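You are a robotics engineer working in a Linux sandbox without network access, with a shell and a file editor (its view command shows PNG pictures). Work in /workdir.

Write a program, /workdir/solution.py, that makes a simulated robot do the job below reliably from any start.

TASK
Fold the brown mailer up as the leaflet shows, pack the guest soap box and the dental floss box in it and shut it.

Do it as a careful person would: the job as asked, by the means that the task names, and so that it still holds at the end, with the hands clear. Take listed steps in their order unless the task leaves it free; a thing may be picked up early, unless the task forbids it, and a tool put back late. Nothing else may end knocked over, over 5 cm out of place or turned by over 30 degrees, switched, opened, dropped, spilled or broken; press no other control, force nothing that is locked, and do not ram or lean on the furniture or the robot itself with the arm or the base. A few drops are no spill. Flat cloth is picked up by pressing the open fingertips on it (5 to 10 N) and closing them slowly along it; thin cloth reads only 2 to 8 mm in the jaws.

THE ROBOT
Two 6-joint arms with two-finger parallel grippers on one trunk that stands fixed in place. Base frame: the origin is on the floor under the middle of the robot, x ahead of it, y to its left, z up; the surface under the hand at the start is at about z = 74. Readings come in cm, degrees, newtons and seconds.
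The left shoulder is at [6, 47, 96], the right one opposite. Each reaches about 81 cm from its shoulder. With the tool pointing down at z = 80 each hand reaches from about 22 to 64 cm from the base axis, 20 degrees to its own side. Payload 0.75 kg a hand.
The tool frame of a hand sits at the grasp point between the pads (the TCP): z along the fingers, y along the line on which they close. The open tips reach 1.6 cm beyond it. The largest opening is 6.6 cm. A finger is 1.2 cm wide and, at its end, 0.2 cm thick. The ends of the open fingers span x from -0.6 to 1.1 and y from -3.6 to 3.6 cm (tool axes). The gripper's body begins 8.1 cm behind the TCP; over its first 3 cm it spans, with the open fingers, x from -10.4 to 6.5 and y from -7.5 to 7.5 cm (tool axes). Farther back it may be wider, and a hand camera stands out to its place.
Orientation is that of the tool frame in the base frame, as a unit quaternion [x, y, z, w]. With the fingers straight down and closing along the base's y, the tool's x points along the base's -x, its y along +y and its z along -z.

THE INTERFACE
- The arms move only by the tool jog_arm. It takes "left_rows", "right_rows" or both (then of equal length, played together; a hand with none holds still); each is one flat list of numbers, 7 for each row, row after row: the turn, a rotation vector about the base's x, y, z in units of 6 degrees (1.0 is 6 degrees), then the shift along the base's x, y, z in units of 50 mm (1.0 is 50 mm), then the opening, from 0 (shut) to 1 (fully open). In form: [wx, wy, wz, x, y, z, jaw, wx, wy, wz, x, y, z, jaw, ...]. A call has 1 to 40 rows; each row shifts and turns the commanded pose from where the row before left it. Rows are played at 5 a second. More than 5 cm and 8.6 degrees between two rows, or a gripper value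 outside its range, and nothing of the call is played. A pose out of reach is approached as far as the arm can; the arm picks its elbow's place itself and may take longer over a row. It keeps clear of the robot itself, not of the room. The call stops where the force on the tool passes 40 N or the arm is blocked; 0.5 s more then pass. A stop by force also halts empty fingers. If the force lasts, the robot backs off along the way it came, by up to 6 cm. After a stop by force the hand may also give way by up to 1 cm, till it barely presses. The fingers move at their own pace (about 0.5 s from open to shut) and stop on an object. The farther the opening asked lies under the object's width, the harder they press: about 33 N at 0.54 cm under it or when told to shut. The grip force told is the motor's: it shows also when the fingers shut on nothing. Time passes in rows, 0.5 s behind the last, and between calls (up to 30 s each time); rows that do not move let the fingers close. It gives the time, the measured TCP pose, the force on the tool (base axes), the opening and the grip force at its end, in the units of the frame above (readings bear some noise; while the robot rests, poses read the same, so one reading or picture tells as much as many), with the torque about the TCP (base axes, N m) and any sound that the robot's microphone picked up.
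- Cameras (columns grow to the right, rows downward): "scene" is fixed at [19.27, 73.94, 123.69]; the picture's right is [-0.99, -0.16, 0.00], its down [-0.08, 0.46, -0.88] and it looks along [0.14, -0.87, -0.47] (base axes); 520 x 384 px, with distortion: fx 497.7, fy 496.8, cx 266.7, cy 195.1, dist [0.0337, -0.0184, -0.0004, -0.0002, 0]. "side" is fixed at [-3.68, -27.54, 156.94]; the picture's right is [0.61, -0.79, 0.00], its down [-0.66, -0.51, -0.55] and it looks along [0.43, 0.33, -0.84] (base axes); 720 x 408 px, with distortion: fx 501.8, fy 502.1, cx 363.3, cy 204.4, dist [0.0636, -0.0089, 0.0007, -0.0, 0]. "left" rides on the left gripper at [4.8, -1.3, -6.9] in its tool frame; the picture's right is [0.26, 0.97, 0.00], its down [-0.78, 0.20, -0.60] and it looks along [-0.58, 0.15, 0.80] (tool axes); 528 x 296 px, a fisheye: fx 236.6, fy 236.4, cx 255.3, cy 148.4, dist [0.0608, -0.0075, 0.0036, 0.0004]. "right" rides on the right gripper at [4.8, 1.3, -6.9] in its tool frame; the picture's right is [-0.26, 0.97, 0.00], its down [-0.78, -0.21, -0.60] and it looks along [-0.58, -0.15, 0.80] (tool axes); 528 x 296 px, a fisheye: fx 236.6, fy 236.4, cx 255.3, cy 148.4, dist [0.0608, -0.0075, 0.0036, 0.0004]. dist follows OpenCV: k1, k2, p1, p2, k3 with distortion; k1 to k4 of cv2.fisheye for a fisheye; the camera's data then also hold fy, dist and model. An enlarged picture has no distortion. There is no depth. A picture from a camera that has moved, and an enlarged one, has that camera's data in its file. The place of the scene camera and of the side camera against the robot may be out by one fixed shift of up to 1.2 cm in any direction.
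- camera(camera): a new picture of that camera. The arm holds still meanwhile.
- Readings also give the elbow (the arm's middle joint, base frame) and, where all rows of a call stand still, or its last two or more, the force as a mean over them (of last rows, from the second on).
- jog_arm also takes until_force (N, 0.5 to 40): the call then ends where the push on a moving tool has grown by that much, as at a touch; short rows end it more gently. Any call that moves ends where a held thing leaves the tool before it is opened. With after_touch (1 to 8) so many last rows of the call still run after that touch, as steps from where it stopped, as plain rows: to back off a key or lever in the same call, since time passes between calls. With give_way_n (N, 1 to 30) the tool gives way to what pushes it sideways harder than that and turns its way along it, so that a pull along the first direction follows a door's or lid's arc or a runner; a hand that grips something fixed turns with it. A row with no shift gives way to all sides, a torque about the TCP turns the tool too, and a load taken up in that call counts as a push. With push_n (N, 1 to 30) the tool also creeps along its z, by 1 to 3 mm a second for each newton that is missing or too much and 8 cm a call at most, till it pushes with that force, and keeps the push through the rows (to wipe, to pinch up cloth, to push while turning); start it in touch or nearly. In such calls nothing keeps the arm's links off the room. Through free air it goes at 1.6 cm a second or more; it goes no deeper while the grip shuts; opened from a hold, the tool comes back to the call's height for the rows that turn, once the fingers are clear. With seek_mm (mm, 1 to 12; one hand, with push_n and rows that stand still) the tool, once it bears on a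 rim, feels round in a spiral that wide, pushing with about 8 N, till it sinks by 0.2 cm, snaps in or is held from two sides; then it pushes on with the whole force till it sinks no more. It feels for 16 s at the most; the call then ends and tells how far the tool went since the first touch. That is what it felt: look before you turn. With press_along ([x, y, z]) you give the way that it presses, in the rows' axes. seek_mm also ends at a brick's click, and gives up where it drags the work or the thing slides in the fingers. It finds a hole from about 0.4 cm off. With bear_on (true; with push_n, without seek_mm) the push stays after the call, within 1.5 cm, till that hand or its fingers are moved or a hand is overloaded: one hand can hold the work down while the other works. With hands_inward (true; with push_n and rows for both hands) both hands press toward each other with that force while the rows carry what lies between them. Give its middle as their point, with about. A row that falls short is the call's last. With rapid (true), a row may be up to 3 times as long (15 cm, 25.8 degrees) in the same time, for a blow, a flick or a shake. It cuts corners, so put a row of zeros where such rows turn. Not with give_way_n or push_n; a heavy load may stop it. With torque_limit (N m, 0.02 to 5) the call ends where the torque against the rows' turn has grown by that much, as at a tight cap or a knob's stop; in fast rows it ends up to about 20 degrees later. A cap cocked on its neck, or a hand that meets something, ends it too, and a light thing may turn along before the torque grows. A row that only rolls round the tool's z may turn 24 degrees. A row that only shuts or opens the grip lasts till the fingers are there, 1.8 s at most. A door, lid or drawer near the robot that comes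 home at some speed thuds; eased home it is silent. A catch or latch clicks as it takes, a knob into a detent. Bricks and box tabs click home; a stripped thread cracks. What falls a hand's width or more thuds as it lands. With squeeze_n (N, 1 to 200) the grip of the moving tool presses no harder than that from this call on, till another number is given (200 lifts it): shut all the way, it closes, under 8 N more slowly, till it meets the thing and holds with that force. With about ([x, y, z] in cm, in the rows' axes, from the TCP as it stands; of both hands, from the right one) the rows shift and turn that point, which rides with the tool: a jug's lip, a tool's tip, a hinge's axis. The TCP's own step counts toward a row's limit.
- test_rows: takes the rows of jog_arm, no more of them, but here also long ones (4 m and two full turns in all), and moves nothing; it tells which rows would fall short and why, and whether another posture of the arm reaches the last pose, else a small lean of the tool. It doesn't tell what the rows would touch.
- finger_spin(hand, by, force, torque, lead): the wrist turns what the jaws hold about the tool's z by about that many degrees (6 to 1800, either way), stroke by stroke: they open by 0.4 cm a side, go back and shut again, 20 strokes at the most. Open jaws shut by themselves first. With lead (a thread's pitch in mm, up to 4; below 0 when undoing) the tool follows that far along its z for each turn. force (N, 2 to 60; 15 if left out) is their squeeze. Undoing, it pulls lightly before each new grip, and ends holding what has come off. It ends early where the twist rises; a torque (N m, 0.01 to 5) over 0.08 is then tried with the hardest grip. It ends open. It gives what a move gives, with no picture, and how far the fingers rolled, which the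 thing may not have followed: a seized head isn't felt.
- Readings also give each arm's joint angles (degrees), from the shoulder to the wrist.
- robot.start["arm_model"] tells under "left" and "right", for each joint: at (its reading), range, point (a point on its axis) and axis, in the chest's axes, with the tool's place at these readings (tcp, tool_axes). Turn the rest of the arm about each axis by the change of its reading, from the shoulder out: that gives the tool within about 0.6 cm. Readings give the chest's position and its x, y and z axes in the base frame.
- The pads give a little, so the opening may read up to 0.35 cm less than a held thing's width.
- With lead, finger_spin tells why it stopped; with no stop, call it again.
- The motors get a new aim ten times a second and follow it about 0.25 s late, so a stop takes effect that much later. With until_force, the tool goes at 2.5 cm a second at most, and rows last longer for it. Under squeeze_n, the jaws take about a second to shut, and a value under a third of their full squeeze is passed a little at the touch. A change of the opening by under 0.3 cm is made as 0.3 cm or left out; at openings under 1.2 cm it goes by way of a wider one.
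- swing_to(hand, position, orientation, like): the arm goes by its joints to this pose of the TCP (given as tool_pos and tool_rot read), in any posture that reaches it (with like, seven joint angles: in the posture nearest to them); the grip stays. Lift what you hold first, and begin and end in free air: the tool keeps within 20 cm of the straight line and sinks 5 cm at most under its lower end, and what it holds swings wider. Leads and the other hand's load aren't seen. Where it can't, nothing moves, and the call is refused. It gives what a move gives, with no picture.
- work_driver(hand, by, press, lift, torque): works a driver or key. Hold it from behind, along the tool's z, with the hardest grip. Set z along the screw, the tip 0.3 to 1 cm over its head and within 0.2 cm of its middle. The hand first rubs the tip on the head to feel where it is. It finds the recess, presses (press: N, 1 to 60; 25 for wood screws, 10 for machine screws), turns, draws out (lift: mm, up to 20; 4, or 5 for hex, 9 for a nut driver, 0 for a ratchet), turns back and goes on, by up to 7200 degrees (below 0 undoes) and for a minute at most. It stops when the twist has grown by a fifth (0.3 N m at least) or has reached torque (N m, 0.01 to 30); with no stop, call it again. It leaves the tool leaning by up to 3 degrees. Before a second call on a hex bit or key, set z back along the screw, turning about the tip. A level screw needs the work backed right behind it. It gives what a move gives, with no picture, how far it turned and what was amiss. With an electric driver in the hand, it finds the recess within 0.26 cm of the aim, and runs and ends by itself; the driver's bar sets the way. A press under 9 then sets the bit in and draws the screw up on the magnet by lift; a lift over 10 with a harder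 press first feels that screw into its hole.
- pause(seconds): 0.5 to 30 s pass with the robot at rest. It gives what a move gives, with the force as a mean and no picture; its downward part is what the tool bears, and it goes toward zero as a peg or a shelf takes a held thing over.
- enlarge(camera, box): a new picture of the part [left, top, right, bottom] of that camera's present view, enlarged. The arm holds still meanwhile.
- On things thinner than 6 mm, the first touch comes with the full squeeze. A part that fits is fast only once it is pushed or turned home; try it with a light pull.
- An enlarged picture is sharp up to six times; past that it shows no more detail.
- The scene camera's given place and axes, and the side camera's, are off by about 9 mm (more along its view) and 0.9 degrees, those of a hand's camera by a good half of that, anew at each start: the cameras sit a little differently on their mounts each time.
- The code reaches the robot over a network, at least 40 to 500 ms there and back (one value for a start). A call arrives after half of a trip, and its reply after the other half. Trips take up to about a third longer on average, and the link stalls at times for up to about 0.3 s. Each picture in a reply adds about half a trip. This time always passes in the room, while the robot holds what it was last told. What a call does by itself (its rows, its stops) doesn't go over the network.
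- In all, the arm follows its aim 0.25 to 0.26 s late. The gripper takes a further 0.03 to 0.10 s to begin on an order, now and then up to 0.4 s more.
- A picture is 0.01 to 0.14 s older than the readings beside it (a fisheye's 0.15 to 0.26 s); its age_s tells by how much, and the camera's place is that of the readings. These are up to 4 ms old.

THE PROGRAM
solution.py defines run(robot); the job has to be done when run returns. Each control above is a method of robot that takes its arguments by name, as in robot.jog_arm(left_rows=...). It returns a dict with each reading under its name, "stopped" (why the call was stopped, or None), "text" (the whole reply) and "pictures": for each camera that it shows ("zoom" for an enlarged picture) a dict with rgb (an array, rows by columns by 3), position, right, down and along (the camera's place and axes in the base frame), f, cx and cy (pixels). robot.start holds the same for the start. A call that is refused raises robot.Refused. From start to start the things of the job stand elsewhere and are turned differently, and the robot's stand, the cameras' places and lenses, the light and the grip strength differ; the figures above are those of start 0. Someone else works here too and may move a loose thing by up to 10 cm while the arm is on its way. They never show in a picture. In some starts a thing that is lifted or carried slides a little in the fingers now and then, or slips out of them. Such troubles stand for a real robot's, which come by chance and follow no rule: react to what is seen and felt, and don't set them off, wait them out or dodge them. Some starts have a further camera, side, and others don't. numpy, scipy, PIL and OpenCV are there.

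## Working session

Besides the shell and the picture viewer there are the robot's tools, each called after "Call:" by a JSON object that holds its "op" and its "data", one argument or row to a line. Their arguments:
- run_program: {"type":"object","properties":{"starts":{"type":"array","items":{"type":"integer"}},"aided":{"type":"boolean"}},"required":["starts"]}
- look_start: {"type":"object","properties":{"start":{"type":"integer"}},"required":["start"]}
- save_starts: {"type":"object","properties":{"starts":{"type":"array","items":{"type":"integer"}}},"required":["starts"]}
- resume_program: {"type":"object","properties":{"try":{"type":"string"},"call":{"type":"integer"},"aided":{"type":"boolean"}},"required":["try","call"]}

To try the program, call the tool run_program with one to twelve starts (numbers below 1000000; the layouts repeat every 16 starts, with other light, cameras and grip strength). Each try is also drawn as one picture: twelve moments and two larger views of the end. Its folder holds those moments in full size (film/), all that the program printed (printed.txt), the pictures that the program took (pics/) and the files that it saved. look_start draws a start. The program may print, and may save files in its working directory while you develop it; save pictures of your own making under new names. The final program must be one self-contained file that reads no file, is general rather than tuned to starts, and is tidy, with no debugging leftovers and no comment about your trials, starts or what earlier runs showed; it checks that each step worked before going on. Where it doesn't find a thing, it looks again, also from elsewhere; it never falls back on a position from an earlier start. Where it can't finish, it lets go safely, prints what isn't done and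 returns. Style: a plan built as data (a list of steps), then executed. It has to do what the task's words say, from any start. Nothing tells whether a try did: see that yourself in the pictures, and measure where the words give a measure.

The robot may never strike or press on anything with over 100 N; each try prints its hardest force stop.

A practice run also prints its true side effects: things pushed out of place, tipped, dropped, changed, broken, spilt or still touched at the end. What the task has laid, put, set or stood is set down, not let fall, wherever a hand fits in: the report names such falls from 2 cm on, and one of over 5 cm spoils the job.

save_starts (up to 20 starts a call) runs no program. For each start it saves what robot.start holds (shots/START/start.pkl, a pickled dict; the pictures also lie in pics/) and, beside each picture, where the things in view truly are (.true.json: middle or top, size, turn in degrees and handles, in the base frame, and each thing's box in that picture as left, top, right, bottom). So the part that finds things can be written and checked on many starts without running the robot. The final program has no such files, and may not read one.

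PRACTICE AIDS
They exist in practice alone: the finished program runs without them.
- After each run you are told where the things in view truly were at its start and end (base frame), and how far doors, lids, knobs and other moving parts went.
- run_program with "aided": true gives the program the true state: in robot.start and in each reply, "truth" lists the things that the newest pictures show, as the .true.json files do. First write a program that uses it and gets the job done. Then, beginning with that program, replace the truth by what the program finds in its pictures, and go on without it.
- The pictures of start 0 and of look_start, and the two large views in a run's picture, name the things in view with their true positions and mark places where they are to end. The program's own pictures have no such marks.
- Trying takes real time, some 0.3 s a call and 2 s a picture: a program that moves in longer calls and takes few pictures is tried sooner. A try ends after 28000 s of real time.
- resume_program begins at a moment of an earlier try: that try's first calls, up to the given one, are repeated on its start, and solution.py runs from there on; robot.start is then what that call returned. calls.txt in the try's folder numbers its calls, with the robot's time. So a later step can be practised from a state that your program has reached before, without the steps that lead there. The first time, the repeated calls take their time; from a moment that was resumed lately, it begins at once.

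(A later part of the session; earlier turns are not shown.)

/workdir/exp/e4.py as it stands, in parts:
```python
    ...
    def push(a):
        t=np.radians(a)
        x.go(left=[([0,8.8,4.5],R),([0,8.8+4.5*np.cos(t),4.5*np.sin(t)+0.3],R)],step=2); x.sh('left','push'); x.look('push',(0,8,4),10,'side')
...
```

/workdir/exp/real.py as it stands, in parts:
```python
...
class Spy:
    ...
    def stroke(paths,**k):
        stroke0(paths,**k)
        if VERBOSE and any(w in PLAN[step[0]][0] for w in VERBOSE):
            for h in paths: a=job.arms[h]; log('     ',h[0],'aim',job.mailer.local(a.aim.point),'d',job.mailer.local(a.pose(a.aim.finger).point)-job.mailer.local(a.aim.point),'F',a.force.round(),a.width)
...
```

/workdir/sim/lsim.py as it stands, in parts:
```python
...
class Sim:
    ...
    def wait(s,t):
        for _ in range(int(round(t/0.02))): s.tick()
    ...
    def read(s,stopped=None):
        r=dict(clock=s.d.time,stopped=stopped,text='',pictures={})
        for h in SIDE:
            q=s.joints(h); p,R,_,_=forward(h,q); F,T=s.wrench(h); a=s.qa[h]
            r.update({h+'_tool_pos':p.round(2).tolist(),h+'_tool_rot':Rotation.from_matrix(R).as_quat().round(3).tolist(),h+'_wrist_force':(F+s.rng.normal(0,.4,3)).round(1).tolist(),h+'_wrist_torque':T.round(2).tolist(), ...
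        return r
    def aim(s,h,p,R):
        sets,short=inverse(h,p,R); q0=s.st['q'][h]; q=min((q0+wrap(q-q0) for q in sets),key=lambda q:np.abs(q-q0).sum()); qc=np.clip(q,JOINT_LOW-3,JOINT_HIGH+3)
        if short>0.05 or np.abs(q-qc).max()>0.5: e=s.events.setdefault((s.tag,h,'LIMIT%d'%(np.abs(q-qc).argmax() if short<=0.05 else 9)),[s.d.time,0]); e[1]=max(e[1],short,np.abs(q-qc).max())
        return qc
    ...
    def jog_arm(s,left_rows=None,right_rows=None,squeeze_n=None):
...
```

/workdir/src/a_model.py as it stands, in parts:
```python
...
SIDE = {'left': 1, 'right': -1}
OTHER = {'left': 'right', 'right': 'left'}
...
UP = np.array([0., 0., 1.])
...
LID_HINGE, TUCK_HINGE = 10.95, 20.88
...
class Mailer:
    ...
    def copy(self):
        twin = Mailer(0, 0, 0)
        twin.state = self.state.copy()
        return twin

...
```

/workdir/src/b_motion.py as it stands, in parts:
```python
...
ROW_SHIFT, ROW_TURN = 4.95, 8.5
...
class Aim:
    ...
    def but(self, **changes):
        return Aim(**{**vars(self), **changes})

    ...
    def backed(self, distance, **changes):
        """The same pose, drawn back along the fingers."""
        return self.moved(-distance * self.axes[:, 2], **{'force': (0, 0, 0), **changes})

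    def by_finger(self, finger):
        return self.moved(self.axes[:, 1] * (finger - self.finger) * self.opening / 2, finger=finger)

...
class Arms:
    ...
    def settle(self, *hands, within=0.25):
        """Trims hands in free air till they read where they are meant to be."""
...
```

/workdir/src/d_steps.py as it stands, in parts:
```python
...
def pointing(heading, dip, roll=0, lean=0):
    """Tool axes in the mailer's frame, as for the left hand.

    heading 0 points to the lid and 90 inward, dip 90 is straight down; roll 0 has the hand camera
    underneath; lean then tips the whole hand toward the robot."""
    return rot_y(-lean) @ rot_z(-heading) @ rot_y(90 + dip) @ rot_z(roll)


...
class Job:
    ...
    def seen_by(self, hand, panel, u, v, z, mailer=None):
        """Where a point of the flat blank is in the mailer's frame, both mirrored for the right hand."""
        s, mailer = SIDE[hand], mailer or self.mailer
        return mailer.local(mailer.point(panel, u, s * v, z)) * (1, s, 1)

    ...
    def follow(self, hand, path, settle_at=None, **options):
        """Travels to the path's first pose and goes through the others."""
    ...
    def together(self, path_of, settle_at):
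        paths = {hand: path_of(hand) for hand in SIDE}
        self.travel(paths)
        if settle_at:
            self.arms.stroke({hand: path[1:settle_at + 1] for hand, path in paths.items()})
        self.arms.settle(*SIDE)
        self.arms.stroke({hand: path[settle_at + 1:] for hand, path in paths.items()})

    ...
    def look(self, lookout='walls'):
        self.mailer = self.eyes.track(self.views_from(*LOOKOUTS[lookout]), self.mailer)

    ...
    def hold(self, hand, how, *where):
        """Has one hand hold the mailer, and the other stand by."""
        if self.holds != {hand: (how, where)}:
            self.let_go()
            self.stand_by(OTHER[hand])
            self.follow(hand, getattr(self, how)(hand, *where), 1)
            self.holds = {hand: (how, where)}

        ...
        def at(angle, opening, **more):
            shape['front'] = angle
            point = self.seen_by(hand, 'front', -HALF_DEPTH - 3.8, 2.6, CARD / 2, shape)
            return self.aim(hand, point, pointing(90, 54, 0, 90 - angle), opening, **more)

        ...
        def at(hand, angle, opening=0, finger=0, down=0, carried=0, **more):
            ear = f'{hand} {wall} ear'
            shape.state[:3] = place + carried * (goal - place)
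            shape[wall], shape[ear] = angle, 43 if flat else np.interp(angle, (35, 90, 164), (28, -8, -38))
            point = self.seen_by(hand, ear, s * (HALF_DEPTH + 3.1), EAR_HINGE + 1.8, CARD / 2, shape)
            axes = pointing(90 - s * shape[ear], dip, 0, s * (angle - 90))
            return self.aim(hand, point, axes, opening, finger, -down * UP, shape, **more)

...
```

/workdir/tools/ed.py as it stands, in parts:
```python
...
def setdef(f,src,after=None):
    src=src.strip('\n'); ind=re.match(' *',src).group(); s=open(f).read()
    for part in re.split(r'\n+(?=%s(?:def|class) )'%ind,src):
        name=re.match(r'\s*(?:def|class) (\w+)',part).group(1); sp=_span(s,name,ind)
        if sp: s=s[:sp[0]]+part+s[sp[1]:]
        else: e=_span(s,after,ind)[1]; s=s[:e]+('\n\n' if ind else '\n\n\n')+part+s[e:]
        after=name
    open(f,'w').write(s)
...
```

View /workdir/view/a.png

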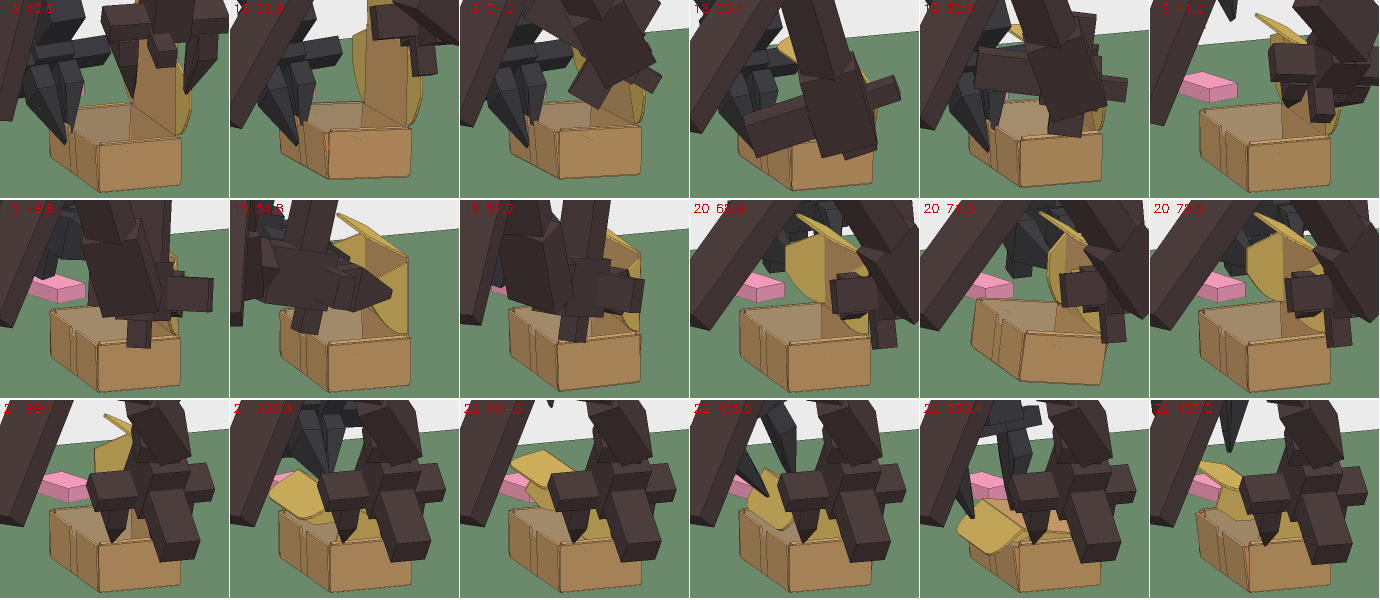

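```bash
cd /workdir && export OMP_NUM_THREADS=1 && python3 sim/dev.py 22 22 noise=0 tr=1,119,127,2 | sed 's/ lbe.*//' | cut -c1-150
```

```text
22 ('shut_lid', 'left') t=138 M 39.3 1.8 -0 | front=83 back=86 lid=58 tuck=22
     max  lid=93 tuck=89 |     R top/Rf 13N@111; Lf/tuck 19N@124; Lf/lid 13N@124
119.2 (16.47 17.55 18.92) (12.92 14.72 16.71) M 39.2 1.8 0 |  
119.6 (13.03 14.72 16.79) (8.84 12.23 15.47) M 39.2 1.8 0 |  
120.0 (9.39 11.11 15.85) (4.72 9.19 15.58) M 39.2 1.8 0 |  
120.4 (5.91 7.32 16.04) (1.03 6.21 16.76) M 39.2 1.8 0 |  
120.8 (2.89 3.83 17.08) (-1.94 3.70 18.55) M 39.2 1.8 0 |  
121.2 (2.49 3.44 17.23) (-2.32 3.44 18.78) M 39.2 1.8 0 |  
121.6 (2.56 3.27 16.98) (-2.26 3.26 18.50) M 39.2 1.8 0 |  
122.0 (1.51 2.60 13.96) (-3.30 2.58 15.50) M 39.2 1.8 0 |  
122.4 (1.17 2.34 13.06) (-3.64 2.34 14.60) M 39.2 1.8 0 |  
123.2 (1.08 2.30 13.21) (-3.73 2.30 14.77) M 39.2 1.8 0 |  
124.0 (1.04 2.22 12.72) (-3.76 2.20 14.26) M 39.2 1.8 0 |  
124.4 (0.60 2.03 11.28) (-4.06 2.00 12.64) M 39.2 1.8 0 | lid=41 tuck=69 
124.8 (0.36 1.99 11.77) (-4.06 1.97 12.16) M 39.2 1.8 0 | lid=43 tuck=75 
125.2 (-0.10 1.96 11.56) (-3.97 1.93 11.12) M 39.2 1.8 0 | lid=50 tuck=85 
125.6 (-0.38 1.92 11.33) (-3.81 1.90 10.26) M 39.3 1.8 0 | back=84 lid=59 tuck=88 
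126.0 (-0.93 1.90 10.77) (-4.14 1.87 9.29) M 39.3 1.8 -0 | back=84 lid=64 tuck=89 lw=90 rw=93 
126.4 (-1.44 1.87 10.31) (-4.40 1.83 8.41) M 39.3 1.8 -0 | back=83 lid=69 tuck=89 lw=91 rw=94 
126.8 (-1.68 1.81 10.60) (-4.41 1.74 8.33) M 39.3 1.8 -0 | back=83 lid=70 tuck=88 lw=92 rw=94 
```

```bash
cd /workdir && export OMP_NUM_THREADS=1 && grep -n "squeeze" sim/lsim.py | cut -c1-200; tools/e <<'EOF'
sub(B,"        self.sense = np.zeros(6)\n        self.read(reply)","        self.sense = np.zeros(6)\n        self.squeeze = FULL_SQUEEZE\n        self.read(reply)")
sub(B,"ROW_SHIFT, ROW_TURN = 4.95, 8.5","ROW_SHIFT, ROW_TURN = 4.95, 8.5\nFULL_SQUEEZE, GENTLE_SQUEEZE = 200, 12")
sub(B,"self.robot.jog_arm(**rows, **options)","self.robot.jog_arm(**rows, squeeze_n=min(self[hand].squeeze for hand in tracks), **options)")
sub(D,"pointing(90, 54, 0, 90 - angle)","pointing(90, 54, 180, 90 - angle)")
sub(D,"""        self.together(fold, 1)
        self.arms.wait(5)
""","""        self.together(fold, 1)
        for hand in SIDE:
            self.arms[hand].squeeze = GENTLE_SQUEEZE
        self.arms.stroke({hand: [self.arms[hand].aim.by_finger(0).but(opening=0, rows=6)] for hand in SIDE})
        self.arms.wait(5)
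        for hand in SIDE:
            self.arms[hand].squeeze = FULL_SQUEEZE
            self.arms[hand].aim = at(hand, 158)
""")
setdef(D,'''
    def shut_lid(self, hand):
        self.hold(OTHER[hand], 'steady')
        self.look('lid')
        shape, lid, tuck = self.mailer.copy(), self.mailer['lid'], self.mailer['tuck']

        def on(panel, u):
            return self.seen_by(hand, panel, TUCK_HINGE + u, 2, -0.15, shape)

        def astride(lid, tuck, push=0.0):
            """One fingertip on the tuck flap, the other on the lid; the back wall gives to the push."""
            shape['lid'], shape['tuck'], shape['back'] = lid, tuck, 85 if push else self.mailer['back']
            u, _, z = on('lid', -2.5) - on('tuck', 3.4)
            axes = pointing(90, 76, 0, np.degrees(np.arctan2(z, u)))
            return self.aim(hand, on('tuck', 3.4), axes, np.hypot(u, z), -1, (push, 0, -push), pace=0.6, rows=2)

        def atop(lid, press=3.0, **more):
            shape['lid'], shape['back'] = lid, 87
            return self.aim(hand, on('lid', -2.5), pointing(90, 76, 0, 10), 5, 1, -press * UP, pace=0.6, **more)

        touch = astride(lid, tuck)
        self.follow(hand, [touch.backed(6), touch.backed(1.2, pace=1.5), touch, astride(lid + 4, (tuck + 112) / 2, 2),
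                           astride(lid + 9, 112, 4), astride(57, 114, 4)], 1)
        self.arms.settle(hand)
        self.arms.wait(1)
        self.arms.stroke({hand: [astride(64, 113, 4), astride(72, 110, 4)]})
        self.arms.settle(hand)
        self.arms.wait(1)
        self.arms.stroke({hand: [atop(71, rows=6), atop(80), atop(90)]})
        self.arms.wait(1)
        self.arms.stroke({hand: [atop(94, 14, rows=5)]})
        self.arms.wait(1)
        self.arms.stroke({hand: [atop(85, 0), atop(85, 0).backed(8, pace=2)]})
        self.mailer['lid'] = self.mailer['tuck'] = 90
''')
EOF
python3 sim/dev.py 18 22 init=back=89,front=88,be=90,fe=90,o=90,t=90,i=90,x=41 noise=0 tr=1,124,150,4 | sed 's/ lbe=[0-9]* lfe=[0-9]*//; s/ [lr][oti]=[0-9]*//g; s/ r[bf]e=[0-9]*//g' | cut -c1-150
```

```text
109:    def jog_arm(s,left_rows=None,right_rows=None,squeeze_n=None):
116:            if squeeze_n: st['sq'][h]=squeeze_n
18 ('fold_tuck', 'right') t=34 M 40.2 1.6 -0 | front=84 back=90 tuck=66
     max  lid=11 tuck=120 |     front/Lf 78N@11; Rf/tuck 61N@21; L_hand/tuck 11N@27; L inner/Lf 2N@32
19 ('bend_wings',) t=60 M 39.6 1.7 -1 | front=88 back=89 tuck=67 lw=47 rw=46
     max  lw=88 rw=86 |     front/Lf 9N@34; L wing/Lf 83N@49; R wing/Rf 83N@49
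20 ('press_wings',) t=83 M 39.4 1.6 -0 | front=88 back=89 tuck=67 lw=93 rw=94
     max  lw=160 rw=160 |     L wing/Lf 34N@69; R wing/Rf 34N@69; Lf/lid 24N@72; lid/Rf 16N@72
21 ('lower_lid', 'left') t=115 M 39.4 1.6 0 | front=88 back=91 lid=40 tuck=67 lw=92 rw=98
     max  lid=65 rw=110 |     R top/Rf 15N@94; Lf/lid 5N@105; R wing/Rf 6N@106
22 ('shut_lid', 'left') t=147 M 39.9 1.6 -3 | front=86 back=91 lid=92 tuck=87 lw=92 rw=92
     max  tuck=112 rw=110 |     R wing/Rf 47N@115; R top/Rf 57N@115; Lf/tuck 6N@128; Lf/lid 26N@135
124.2 (6.25 7.94 16.57) (1.11 6.74 16.52) M 39.4 1.6 0 | lid=38 tuck=67 lw=92 rw=98 
125.0 (1.74 3.44 17.31) (-3.44 3.44 18.36) M 39.4 1.6 0 | lid=38 tuck=67 lw=92 rw=98 
125.8 (1.34 2.86 14.85) (-3.84 2.84 15.89) M 39.4 1.6 0 | lid=38 tuck=67 lw=92 rw=98 
126.6 (0.87 2.31 12.74) (-4.31 2.30 13.78) M 39.4 1.6 0 | lid=38 tuck=67 lw=92 rw=98 
127.4 (0.80 2.27 12.89) (-4.38 2.26 13.94) M 39.4 1.6 0 | lid=38 tuck=67 lw=92 rw=98 
128.2 (0.64 2.03 11.63) (-4.36 2.01 12.58) M 39.4 1.6 0 | lid=39 tuck=73 lw=92 rw=98 
129.0 (1.03 2.03 11.70) (-3.24 1.99 11.26) M 39.4 1.6 0 | lid=40 tuck=103 lw=92 rw=98 
129.8 (0.17 2.06 10.92) (-3.34 1.98 9.36) M 39.5 1.6 -1 | lid=54 tuck=112 lw=92 rw=101 
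130.6 (-0.48 2.09 10.41) (-3.77 1.98 8.48) M 39.6 1.6 -1 | lid=60 tuck=109 lw=92 rw=103 
131.4 (-0.58 2.09 10.41) (-3.87 1.97 8.49) M 39.7 1.6 -2 | lid=61 tuck=106 lw=92 rw=103 
132.2 (-0.56 2.12 10.59) (-3.85 1.97 8.66) M 39.8 1.6 -2 | back=86 lid=60 tuck=105 lw=92 rw=103 
133.0 (-0.58 2.14 10.60) (-3.87 1.97 8.67) M 39.8 1.6 -3 | back=86 lid=60 tuck=105 lw=92 rw=103 
133.8 (-0.58 2.15 10.62) (-3.88 1.97 8.68) M 39.9 1.6 -3 | back=86 lid=60 tuck=105 lw=92 rw=103 
134.6 (-1.09 2.17 9.76) (-4.10 1.95 7.21) M 39.9 1.6 -3 | back=86 lid=68 tuck=106 lw=92 rw=110 
135.4 (-1.30 2.14 9.39) (-4.20 1.93 6.68) M 39.9 1.6 -3 | back=86 lid=69 tuck=106 lw=92 rw=110 
136.2 (-1.34 2.13 9.33) (-4.26 1.93 6.60) M 39.9 1.6 -3 | back=86 lid=69 tuck=105 lw=92 rw=110 
137.0 (-1.37 2.12 9.27) (-4.30 1.93 6.54) M 39.9 1.6 -3 | back=86 lid=70 tuck=104 lw=92 rw=110 
137.8 (-1.40 2.12 9.20) (-4.34 1.93 6.47) M 39.9 1.6 -3 | back=86 lid=70 tuck=104 lw=92 rw=110 
138.6 (-1.48 2.11 9.05) (-4.64 1.95 6.24) M 39.9 1.6 -3 | back=86 lid=72 tuck=99 lw=92 rw=110 
139.4 (-1.43 2.15 9.12) (-5.96 1.88 7.42) M 39.9 1.6 -3 | back=86 lid=71 tuck=97 lw=92 rw=110 
140.2 (-1.40 2.09 8.98) (-6.30 1.75 8.01) M 39.9 1.6 -3 | back=86 lid=72 tuck=95 lw=92 rw=110 
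141.0 (-1.36 1.91 8.54) (-6.25 1.56 7.53) M 39.9 1.6 -3 | back=86 lid=76 tuck=94 lw=92 rw=110 
141.8 (-1.35 1.84 8.34) (-6.26 1.49 7.32) M 39.9 1.6 -3 | back=86 lid=77 tuck=93 lw=92 rw=110 
142.6 (-1.36 1.79 8.20) (-6.28 1.46 7.17) M 39.9 1.6 -3 | back=86 lid=78 tuck=93 lw=92 rw=110 
143.4 (-1.37 1.74 7.98) (-6.28 1.42 6.95) M 39.9 1.6 -3 | back=86 lid=80 tuck=92 lw=92 rw=110 
144.2 (-1.36 1.69 7.74) (-6.29 1.37 6.71) M 39.9 1.6 -3 | back=86 lid=82 tuck=92 lw=92 rw=109 
145.0 (-2.43 1.95 5.83) (-7.38 1.73 4.91) M 39.9 1.6 -3 | lid=92 tuck=87 lw=92 rw=92 
145.8 (-2.81 2.03 6.00) (-7.73 1.83 5.14) M 39.9 1.6 -3 | lid=92 tuck=87 lw=92 rw=92 
146.6 (-3.82 3.12 13.31) (-8.74 2.91 12.42) M 39.9 1.6 -3 | lid=92 tuck=87 lw=92 rw=92 
```

```bash
cd /workdir && ls && wc -l src/*.py exp/real.py sim/*.py tools/* && cat src/a_model.py src/b_motion.py
```

```text
exp
pics
runs
shots
sim
solution.py
src
start0
tools
view
   222 src/a_model.py
   287 src/b_motion.py
   266 src/c_vision.py
   424 src/d_steps.py
   102 exp/real.py
    71 sim/dev.py
   173 sim/lsim.py
    33 tools/calfit.py
    25 tools/cam.py
     2 tools/e
    22 tools/ed.py
    52 tools/flatfit.py
     2 tools/log.sh
     8 tools/mk.py
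    77 tools/post.py
    35 tools/servo.py
    13 tools/servo2.py
    17 tools/servo3.py
    21 tools/sheet.py
    10 tools/summ.py
    12 tools/v.py
  1874 total
"""Folds a roll-end mailer, packs two small boxes in it and shuts it.

Lengths are in cm. The mailer's frame has its origin on the table under the middle of
the bottom panel, u (first axis) toward the lid, v (second axis) to the left, z up.
"""
import re

import cv2
import numpy as np
from scipy.optimize import least_squares
from scipy.spatial.transform import Rotation

SIDE = {'left': 1, 'right': -1}
OTHER = {'left': 'right', 'right': 'left'}
TABLE = 74.0
UP = np.array([0., 0., 1.])


class Failed(Exception):
    """A step could not be done."""


# ---------------------------------------------------------------- geometry

def vec(*values):
    return np.array(values, float)


def unit(v):
    return np.asarray(v, float) / np.linalg.norm(v)


def sin(degrees):
    return np.sin(np.radians(degrees))


def cos(degrees):
    return np.cos(np.radians(degrees))


def wrap(degrees, period=360):
    return (degrees + period / 2) % period - period / 2


def turn(axis, degrees):
    """Rotation matrix about a unit axis."""
    x, y, z = axis
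    k = np.array([[0, -z, y], [z, 0, -x], [-y, x, 0]], float)
    return np.eye(3) + sin(degrees) * k + (1 - cos(degrees)) * k @ k


def rot_y(degrees):
    c, s = cos(degrees), sin(degrees)
    return np.array([[c, 0, s], [0, 1, 0], [-s, 0, c]])


def rot_z(degrees):
    c, s = cos(degrees), sin(degrees)
    return np.array([[c, -s, 0], [s, c, 0], [0, 0, 1]])


def to_rotvec(matrix):
    return Rotation.from_matrix(matrix).as_rotvec(degrees=True)


def from_rotvec(degrees):
    return Rotation.from_rotvec(degrees, degrees=True).as_matrix()


# ---------------------------------------------------------------- the arm and its hand

UPPER_ARM, ELBOW_BEND, FOREARM, WRIST_TO_TCP = 30.585, 11.23, 30.0, 19.97
LONGEST_REACH = 59.6
JOINT_LOW = vec(-172, -102, 4, -172, -103, -172)
JOINT_HIGH = vec(172, 68, 176, 172, 124, 172)
FULL_OPEN = 6.6
TIP = vec(0.33, 0, 1.6)


def shoulder(hand):
    return vec(6, 47 * SIDE[hand], 96)


def forward(hand, q):
    """TCP position and axes, and each joint's axis and place, at joint angles q."""
    s, base = -SIDE[hand], shoulder(hand)
    waist = rot_z(s * q[0])
    elbow = base + waist @ rot_y(q[1] + ELBOW_BEND)[:, 2] * UPPER_ARM
    fore = waist @ rot_y(q[1] + q[2])
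    wrist = elbow + fore[:, 2] * FOREARM
    rolled = fore @ rot_z(s * q[3])
    tool = rolled @ rot_y(q[4]) @ rot_z(s * q[5])
    axes = np.array([s * UP, waist[:, 1], waist[:, 1], s * fore[:, 2], rolled[:, 1], s * tool[:, 2]])
    return wrist + tool[:, 2] * WRIST_TO_TCP, tool, axes, np.array([base, base, elbow, wrist, wrist, wrist])


def inverse(hand, position, tool):
    """The two sets of joint angles for a TCP pose, and by how much it is out of reach."""
    s = -SIDE[hand]
    d = position - tool[:, 2] * WRIST_TO_TCP - shoulder(hand)
    distance = np.linalg.norm(d)
    reach = min(distance, LONGEST_REACH)
    heading = np.degrees(np.arctan2(d[1], d[0]))
    lean = np.degrees(np.arccos(d[2] / distance))
    upper = lean - np.degrees(np.arccos((UPPER_ARM ** 2 + reach ** 2 - FOREARM ** 2) / (2 * UPPER_ARM * reach)))
    fore = lean + np.degrees(np.arccos((FOREARM ** 2 + reach ** 2 - UPPER_ARM ** 2) / (2 * FOREARM * reach)))
    w = (rot_z(heading) @ rot_y(fore)).T @ tool
    arm = [s * heading, upper - ELBOW_BEND, fore - upper + ELBOW_BEND]
    sets = [np.r_[arm, np.degrees([s * np.arctan2(g * w[1, 2], g * w[0, 2]), g * np.arccos(np.clip(w[2, 2], -1, 1)),
                                   s * np.arctan2(g * w[2, 1], -g * w[2, 0])])] for g in (1, -1)]
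    return sets, distance - reach


def corners(xs, ys, zs):
    return np.array([(x, y, z) for x in xs for y in ys for z in zs], float)


def hand_parts(hand, opening):
    """Convex parts of a hand in its tool frame: two fingers, then the body."""
    w = opening / 2
    finger = np.vstack([corners((-0.2, 0.85), (w, w + 0.17), (1.6,)), corners((-0.9, 1.3), (w,), (-1.0,)),
                        corners((-2.9, 2.7), (w + 0.5, w + 2.9), (-4.8,)),
                        corners((-2.1, 2.1), (w + 0.5, w + 2.9), (-8.0,))])
    lens = -1.4 * SIDE[hand]
    return [finger, finger * (1, -1, 1),
            corners((-2.3, 1.8), (-7.5, 7.5), (-10.4, -8.05)),
            corners((1.8, 6.6), (lens - 1.2, lens + 1.2), (-9.6, -7.1)),
            corners((-12, -3.8), (-2.2, 2.2), (-13.5, -9.8)),
            corners((-4, 3.1), (-2.4, 2.4), (-17, -8.1))]


# ---------------------------------------------------------------- the mailer

CARD = 0.3
HALF_DEPTH, HALF_WIDTH = 5.15, 8.82
EAR_HINGE, WING_HINGE = 8.49, 7.68
LID_HINGE, TUCK_HINGE = 10.95, 20.88


def blank_panels():
    """Each panel's parent, hinge and outline as it lies in the flat blank."""
    def mirrored(half):
        return half + [(u, -v) for u, v in half[::-1]]

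    table = [('bottom', None, (0, 0), (1, 0), mirrored([(-5.15, 8.82), (5.15, 8.82)])),
             ('front', 'bottom', (-5.15, 0), (-1, 0), mirrored([(-10.9, 8.49), (-5.15, 8.49)])),
             ('back', 'bottom', (5.15, 0), (1, 0), mirrored([(5.15, 8.49), (10.95, 8.49)])),
             ('lid', 'back', (10.95, 0), (1, 0), mirrored([(10.95, 7.68), (20.88, 7.68)])),
             ('tuck', 'lid', (20.88, 0), (1, 0),
              mirrored([(20.88, 7.24), (23.8, 7.24), (24.93, 6.94), (25.75, 6.1), (26.04, 5.0)]))]
    ear = [(5.47, 8.49), (5.47, 12.8), (5.88, 13.2), (9.17, 13.2), (10.62, 10.8), (10.78, 8.49)]
    wing = [(11.28, 7.68), (11.38, 8.55), (11.72, 9.35), (12.3, 10.18), (13.15, 11.0), (14.2, 11.8),
            (15.45, 12.58), (18.55, 12.58), (20.27, 7.68)]
    outer = [(-5.15, 8.82), (-5.29, 9.4), (-5.29, 14.63), (5.29, 14.63), (5.29, 9.4), (5.15, 8.82)]
    for side, s in SIDE.items():
        for name, parent, outline in [
                ('back ear', 'back', ear), ('front ear', 'front', [(-u, v) for u, v in ear]),
                ('wing', 'lid', wing), ('outer', 'bottom', outer),
                ('top', side + ' outer', [(-4.9, 14.63), (-4.9, 15.31), (4.9, 15.31), (4.9, 14.63)]),
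                ('inner', side + ' top', [(-4.9, 15.31), (-4.57, 20.85), (4.57, 20.85), (4.9, 15.31)])]:
            table.append((f'{side} {name}', parent, (0, s * outline[0][1]), (0, s), [(u, s * v) for u, v in outline]))
    panels = {}
    for name, parent, pivot, outward, outline in table:
        outline = np.array(outline, float)
        if cv2.contourArea(outline.astype(np.float32), oriented=True) < 0:
            outline = outline[::-1]
        panels[name] = dict(parent=parent, pivot=vec(*pivot, CARD / 2), axis=vec(outward[1], -outward[0], 0),
                            outline=outline)
    return panels


def spring(length, degrees):
    """The moment (N cm) with which a crease of some length resists a first fold."""
    return 0.0125 * length * (degrees + 8)


PANELS = blank_panels()
CREASES = list(PANELS)[1:]


class Mailer:
    """Where the mailer lies and how far each crease is folded: x, y, heading, then the creases."""

    def __init__(self, x, y, heading):
        self.state = np.r_[x, y, heading, np.zeros(len(CREASES))]

    def __getitem__(self, crease):
        return self.state[3 + CREASES.index(crease)]

    def __setitem__(self, crease, degrees):
        self.state[3 + CREASES.index(crease)] = degrees

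    def copy(self):
        twin = Mailer(0, 0, 0)
        twin.state = self.state.copy()
        return twin

    @property
    def axes(self):
        return rot_z(self.state[2])

    def at(self, u, v, z):
        """A point of the mailer's frame in the base frame."""
        return vec(*self.state[:2], TABLE) + self.axes @ vec(u, v, z)

    def local(self, point):
        return (point - self.at(0, 0, 0)) @ self.axes

    def frames(self):
        """For each panel, the rotation and shift that take its flat points to where they are."""
        frames = {'bottom': (self.axes, self.at(0, 0, 0))}
        for name, degrees in zip(CREASES, self.state[3:]):
            panel = PANELS[name]
            axes, shift = frames[panel['parent']]
            own = axes @ turn(panel['axis'], degrees)
            frames[name] = (own, shift + (axes - own) @ panel['pivot'])
        return frames

    def point(self, panel, u, v, z=CARD / 2):
        """Where a point of the flat blank is now."""
        axes, shift = self.frames()[panel]
        return axes @ vec(u, v, z) + shift


# ---------------------------------------------------------------- moving the arms

SLACK = vec(0.08, 0.73, 0.46, 0.2, 0.2, 0.2)          # degrees a joint trails its command
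GIVE = vec(0.68, 0.21, 0.25, 0.6, 0.3, 1.5)           # degrees a joint gives per N m
ROW_SHIFT, ROW_TURN = 4.95, 8.5
FULL_SQUEEZE, GENTLE_SQUEEZE = 200, 12


class Bumped(Failed):
    """A move was stopped by force."""


class Aim:
    """A pose for a hand: where a fingertip (finger +1 or -1) or the point between both (0) is to be.

    force is what the hand is to exert there, pace the cm per row on the way, rows the least rows."""

    def __init__(self, point, axes, opening, finger=0, force=(0, 0, 0), pace=1.5, rows=1):
        self.point, self.axes, self.opening, self.finger = vec(*point), axes, opening, finger
        self.force, self.pace, self.rows = vec(*force), pace, rows

    def tcp(self):
        return self.point - self.axes @ (TIP + (0, self.finger * self.opening / 2, 0))

    def but(self, **changes):
        return Aim(**{**vars(self), **changes})

    def moved(self, shift, **changes):
        return self.but(point=self.point + shift, **changes)

    def backed(self, distance, **changes):
        """The same pose, drawn back along the fingers."""
        return self.moved(-distance * self.axes[:, 2], **{'force': (0, 0, 0), **changes})

    def by_finger(self, finger):
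        return self.moved(self.axes[:, 1] * (finger - self.finger) * self.opening / 2, finger=finger)

    def rows_to(self, goal):
        start = self.by_finger(goal.finger)
        angle = np.linalg.norm(to_rotvec(goal.axes @ self.axes.T))
        return int(np.ceil(max(np.linalg.norm(goal.point - start.point) / goal.pace, angle / 6.5, goal.rows) - 1e-6))

    def toward(self, goal, part):
        start = self.by_finger(goal.finger)
        return goal.but(axes=from_rotvec(part * to_rotvec(goal.axes @ self.axes.T)) @ self.axes,
                        **{key: (1 - part) * getattr(start, key) + part * getattr(goal, key)
                           for key in ('point', 'opening', 'force')})


def hand_balls(hand, opening):
    """Balls (x, y, z, radius) in the tool frame that cover a hand and its wrist."""
    w = opening / 2
    balls = [(5.4, -1.4 * SIDE[hand], -8.3, 1.8), (-9.8, 0, -11.6, 3.3), (-6, 0, -11.6, 3.3),
             (-0.5, 0, -12, 4.3), (-0.5, 0, -16, 4.3), (0, 0, -20, 4.3)]
    for s in (1, -1):
        balls += [(0.3, s * (w + 0.2), 1.0, 0.8), (0.2, s * (w + 0.6), -0.8, 1.6), (0, s * (w + 1.2), -3.2, 2.5),
                  (0, s * (w + 1.7), -6, 3.0), (-0.2, s * 3.0, -9.2, 2.5), (-0.2, s * 6.0, -9.2, 2.5)]
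    return np.array(balls)


class Arm:
    """Turns true poses into rows, allowing for the joints' offsets, slack, sag and give."""

    def __init__(self, hand, reply):
        self.hand = hand
        self.offsets = np.zeros(6)
        self.trim = np.zeros(6)
        self.sense = np.zeros(6)
        self.squeeze = FULL_SQUEEZE
        self.read(reply)
        self.forget_command()

    def read(self, reply):
        hand = self.hand
        self.tcp = np.array(reply[hand + '_tool_pos'])
        self.tool = Rotation.from_quat(reply[hand + '_tool_rot']).as_matrix()
        self.force = np.array(reply[hand + '_wrist_force'])
        self.width = reply[hand + '_grip_width']
        q = np.delete(reply[hand + '_joint angles'], 2)
        position, tool, axes, places = forward(hand, q)
        slopes = np.vstack([np.radians(np.cross(axes, position - places)).T * 8, axes.T * 0.8, np.eye(6)])
        misfit = np.r_[(self.tcp - position) * 8, to_rotvec(self.tool @ tool.T) * 0.8, np.zeros(6)]
        self.reading = q + np.linalg.lstsq(slopes, misfit, rcond=None)[0]

    @property
    def joints(self):
        return self.reading + self.offsets

    def pose(self, finger=0):
        """Where the hand truly is."""
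        position, tool = forward(self.hand, self.joints)[:2]
        return Aim(position + tool @ TIP, tool, self.width).by_finger(finger)

    def forget_command(self):
        """Takes the arm to be commanded to where it stands."""
        self.aim, self.wanted, self.goal = self.pose(), self.joints, self.reading
        self.trim, self.sense = np.zeros(6), np.zeros(6)
        self.command = forward(self.hand, self.reading - self.sag(self.reading))[:2]

    def correct(self, offsets):
        """Takes new joint offsets, without moving."""
        self.wanted = self.wanted + offsets - self.offsets
        self.offsets = offsets
        position, tool = forward(self.hand, self.wanted)[:2]
        self.aim = Aim(position + tool @ TIP, tool, self.aim.opening)

    def sag(self, q):
        _, tool, _, places = forward(self.hand, q)
        elbow, wrist = places[2:4] - places[0]
        moment = (0.82 * elbow + 1.25 * wrist + 7.2 * tool[:, 2])[:2] @ unit(wrist[:2]) * 0.0981
        return vec(0, 0.195 * moment, 0, 0, 0, 0)

    def solve(self, aim, like):
        """The joint angles for a pose that lie nearest to like, and how far they are from possible."""
        sets, short = inverse(self.hand, aim.tcp(), aim.axes)
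        q = min((like + wrap(q - like) for q in sets), key=lambda q: np.abs(q - like).sum())
        return q, short + np.abs(q - np.clip(q, JOINT_LOW, JOINT_HIGH)).max() / 10

    def posture(self, aims):
        """The joint angles at the first pose from which all the others can be reached in one go."""
        best = None
        for first in inverse(self.hand, aims[0].tcp(), aims[0].axes)[0]:
            q, worst = self.solve(aims[0], first)
            for before, after in zip(aims, aims[1:]):
                for part in (0.33, 0.67, 1):
                    q, excess = self.solve(before.toward(after, part), q)
                    worst = max(worst, excess)
            cost = 1000 * worst + np.abs(first - self.wanted).max() + 120 * (first[4] * self.wanted[4] < 0)
            if best is None or cost < best[0]:
                best = (cost, first, worst)
        return best[1:]

    def row(self, q, opening, force):
        """The row that brings the true joint angles to q, pressing with force."""
        position, tool, axes, places = forward(self.hand, q)
        torque = np.cross(axes, position + tool @ TIP - places) @ force / 100
        goal = q - self.offsets + self.trim
        self.sense = np.clip(self.sense + (goal - self.goal) / 0.08, -1, 1)
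        self.wanted, self.goal = q, goal
        position, tool = forward(self.hand, goal + GIVE * torque + SLACK * self.sense - self.sag(q))[:2]
        shift, spin = position - self.command[0], to_rotvec(tool @ self.command[1].T)
        part = 1 / max(1, np.linalg.norm(shift) / ROW_SHIFT, np.linalg.norm(spin) / ROW_TURN)
        self.behind = part < 1
        self.command = (self.command[0] + part * shift, from_rotvec(part * spin) @ self.command[1])
        return [*(part * spin / 6), *(part * shift / 5), np.clip(opening / FULL_OPEN, 0, 1)]

    def balls(self, q, opening):
        position, tool, _, places = forward(self.hand, q)
        balls = hand_balls(self.hand, opening)
        balls[:, :3] = balls[:, :3] @ tool.T + position
        return np.vstack([balls, [(*(places[3] + part * (places[2] - places[3])), 4) for part in (0.2, 0.4, 0.6)]])


def clearance(balls, others):
    """The least gap between some balls and other balls, the table and the robot's own deck."""
    gaps = np.linalg.norm(balls[:, None, :3] - others[None, :, :3], axis=2) - others[:, 3]
    deck = np.hypot(np.maximum(balls[:, 0] - 17.5, 0), np.maximum(balls[:, 2] - 84.5, 0))
    return (np.minimum.reduce([gaps.min(1), deck, balls[:, 2] - TABLE]) - balls[:, 3]).min()


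class Arms:
    """Both arms: straight strokes through poses, and free travel that keeps clear of things."""

    def __init__(self, robot):
        self.robot = robot
        self.arms = {hand: Arm(hand, robot.start) for hand in SIDE}
        self.heard = ''

    def __getitem__(self, hand):
        return self.arms[hand]

    def take(self, reply):
        self.heard += reply['text']
        for arm in self.arms.values():
            arm.read(reply)

    def wait(self, seconds):
        self.take(self.robot.pause(seconds=seconds))

    def anchor(self, hand):
        """Rows only add to the commanded pose; this sets it outright, where the hand is."""
        arm = self[hand]
        arm.forget_command()
        self.take(self.robot.swing_to(hand=hand, position=arm.command[0].tolist(),
                                      orientation=Rotation.from_matrix(arm.command[1]).as_quat().tolist(),
                                      like=np.insert(arm.reading, 2, 0).tolist()))

    def play(self, tracks, **options):
        """Plays, for each hand, a list of (joint angles, opening, force)."""
        done = 0
        while done < max(map(len, tracks.values())) or any(self[hand].behind for hand in tracks):
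            rows, count = {hand + '_rows': [] for hand in tracks}, 0
            while count < 40 and (done + count < max(map(len, tracks.values()))
                                  or any(self[hand].behind for hand in tracks)):
                for hand, track in tracks.items():
                    rows[hand + '_rows'] += map(float, self[hand].row(*track[min(done + count, len(track) - 1)]))
                count += 1
            reply = self.robot.jog_arm(**rows, squeeze_n=min(self[hand].squeeze for hand in tracks), **options)
            self.take(reply)
            if reply['stopped']:
                meant = {hand: (arm.aim, arm.wanted) for hand, arm in self.arms.items()}
                for arm in self.arms.values():
                    arm.forget_command()
                if 'left the tool' not in reply['stopped']:
                    raise Bumped(reply['stopped'])
                count = min(count, int(re.search(r'row (\d+)|$', reply['stopped'])[1] or count))
                for hand, (aim, wanted) in meant.items():
                    self[hand].aim = aim
                    tracks.setdefault(hand, [(wanted, aim.opening, aim.force)])
            elif 'out of reach' in reply['text']:
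                for hand in tracks:
                    self.anchor(hand)
                raise Bumped('a pose was out of reach')
            done += count

    def stroke(self, paths, **options):
        """Moves hands in straight lines through their poses, keeping in step pose by pose."""
        tracks = {hand: [] for hand in paths}
        for index in range(max(map(len, paths.values()))):
            goals = {hand: path[min(index, len(path) - 1)] for hand, path in paths.items()}
            count = max(self[hand].aim.rows_to(goals[hand]) for hand, path in paths.items() if index < len(path))
            for hand, goal in goals.items():
                arm, track = self[hand], tracks[hand]
                for k in range(count):
                    aim = arm.aim.toward(goal, (k + 1) / count)
                    track.append((arm.solve(aim, track[-1][0] if track else arm.wanted)[0], aim.opening, aim.force))
                arm.aim = goal
        self.play(tracks, **options)

    def settle(self, *hands, within=0.25):
        """Trims hands in free air till they read where they are meant to be."""
        for _ in range(2):
            off = [hand for hand in hands
                   if np.linalg.norm(self[hand].pose(self[hand].aim.finger).point - self[hand].aim.point) > within]
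            if not off:
                break
            for hand in off:
                error = self[hand].wanted - self[hand].joints
                self[hand].trim += 0.7 * np.clip(error, -1, 1) * (np.abs(error) > (0.06, 0.06, 0.1, 0.25, 0.15, 0.4))
            self.stroke({hand: [self[hand].aim.but(rows=1)] for hand in off})

    def route(self, hand, goal, opening, obstacles):
        """A joint path from where the hand is to the joint angles goal, bowed as far as it needs to keep clear."""
        arm = self[hand]
        start = arm.wanted
        ends = [forward(hand, q)[3][3] for q in (start, goal)]
        widest = max(opening, arm.aim.opening)
        need = min(2.0, *(clearance(arm.balls(q, widest), obstacles) - 0.3 for q in (start, goal)))

        def joints_at(part, bow):
            wrist = ends[0] + part * (ends[1] - ends[0]) + bow * min(1, 1.6 * sin(180 * part))
            late = np.clip((part - 0.15) / 0.7, 0, 1) if bow.any() else part
            return np.r_[inverse(hand, wrist + WRIST_TO_TCP * UP, np.eye(3))[0][0][:3],
                         (start + late * (goal - start))[3:]]

        best = None
        for back, out, up in [(0, 0, 0), (0, 0, 4), (0, 4, 4), (0, 0, 9), (0, 8, 8), (4, 4, 14), (0, 14, 14),
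                              (6, 10, 22), (0, 20, 24)]:
            bow = vec(-back, SIDE[hand] * out, up)
            gap = min(clearance(arm.balls(joints_at(part, bow), widest), obstacles) for part in np.linspace(0, 1, 25))
            if best is None or gap > best[0]:
                best = (gap, bow)
            if gap >= need:
                break
        parts = np.linspace(0, 1, 41)
        path = [joints_at(part, best[1]) for part in parts]
        poses = [forward(hand, q)[:2] for q in path]
        effort = np.cumsum([0] + [max(np.linalg.norm(b[0] - a[0]) / 4, np.linalg.norm(to_rotvec(b[1] @ a[1].T)) / 7.8,
                                      np.abs(q - p).max() / 12, 1e-6)
                                  for a, b, p, q in zip(poses, poses[1:], path, path[1:])])
        steps = np.linspace(0, effort[-1], int(effort[-1]) + 2)[1:]
        return [joints_at(part, best[1]) for part in np.interp(steps, effort, parts)]

    def travel(self, paths, obstacles):
        """Takes hands through free air to the first pose of their paths."""
        goals = {hand: self[hand].posture(path)[0] for hand, path in paths.items()}
        tracks = {}
        for hand, path in paths.items():
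            other = self[OTHER[hand]]
            near = np.vstack([obstacles, other.balls(goals.get(other.hand, other.wanted), other.aim.opening)])
            tracks[hand] = [(q, path[0].opening, np.zeros(3))
                            for q in self.route(hand, goals[hand], path[0].opening, near)]
            self[hand].aim = path[0]
            self[hand].trim = np.zeros(6)
        self.play(tracks)
```

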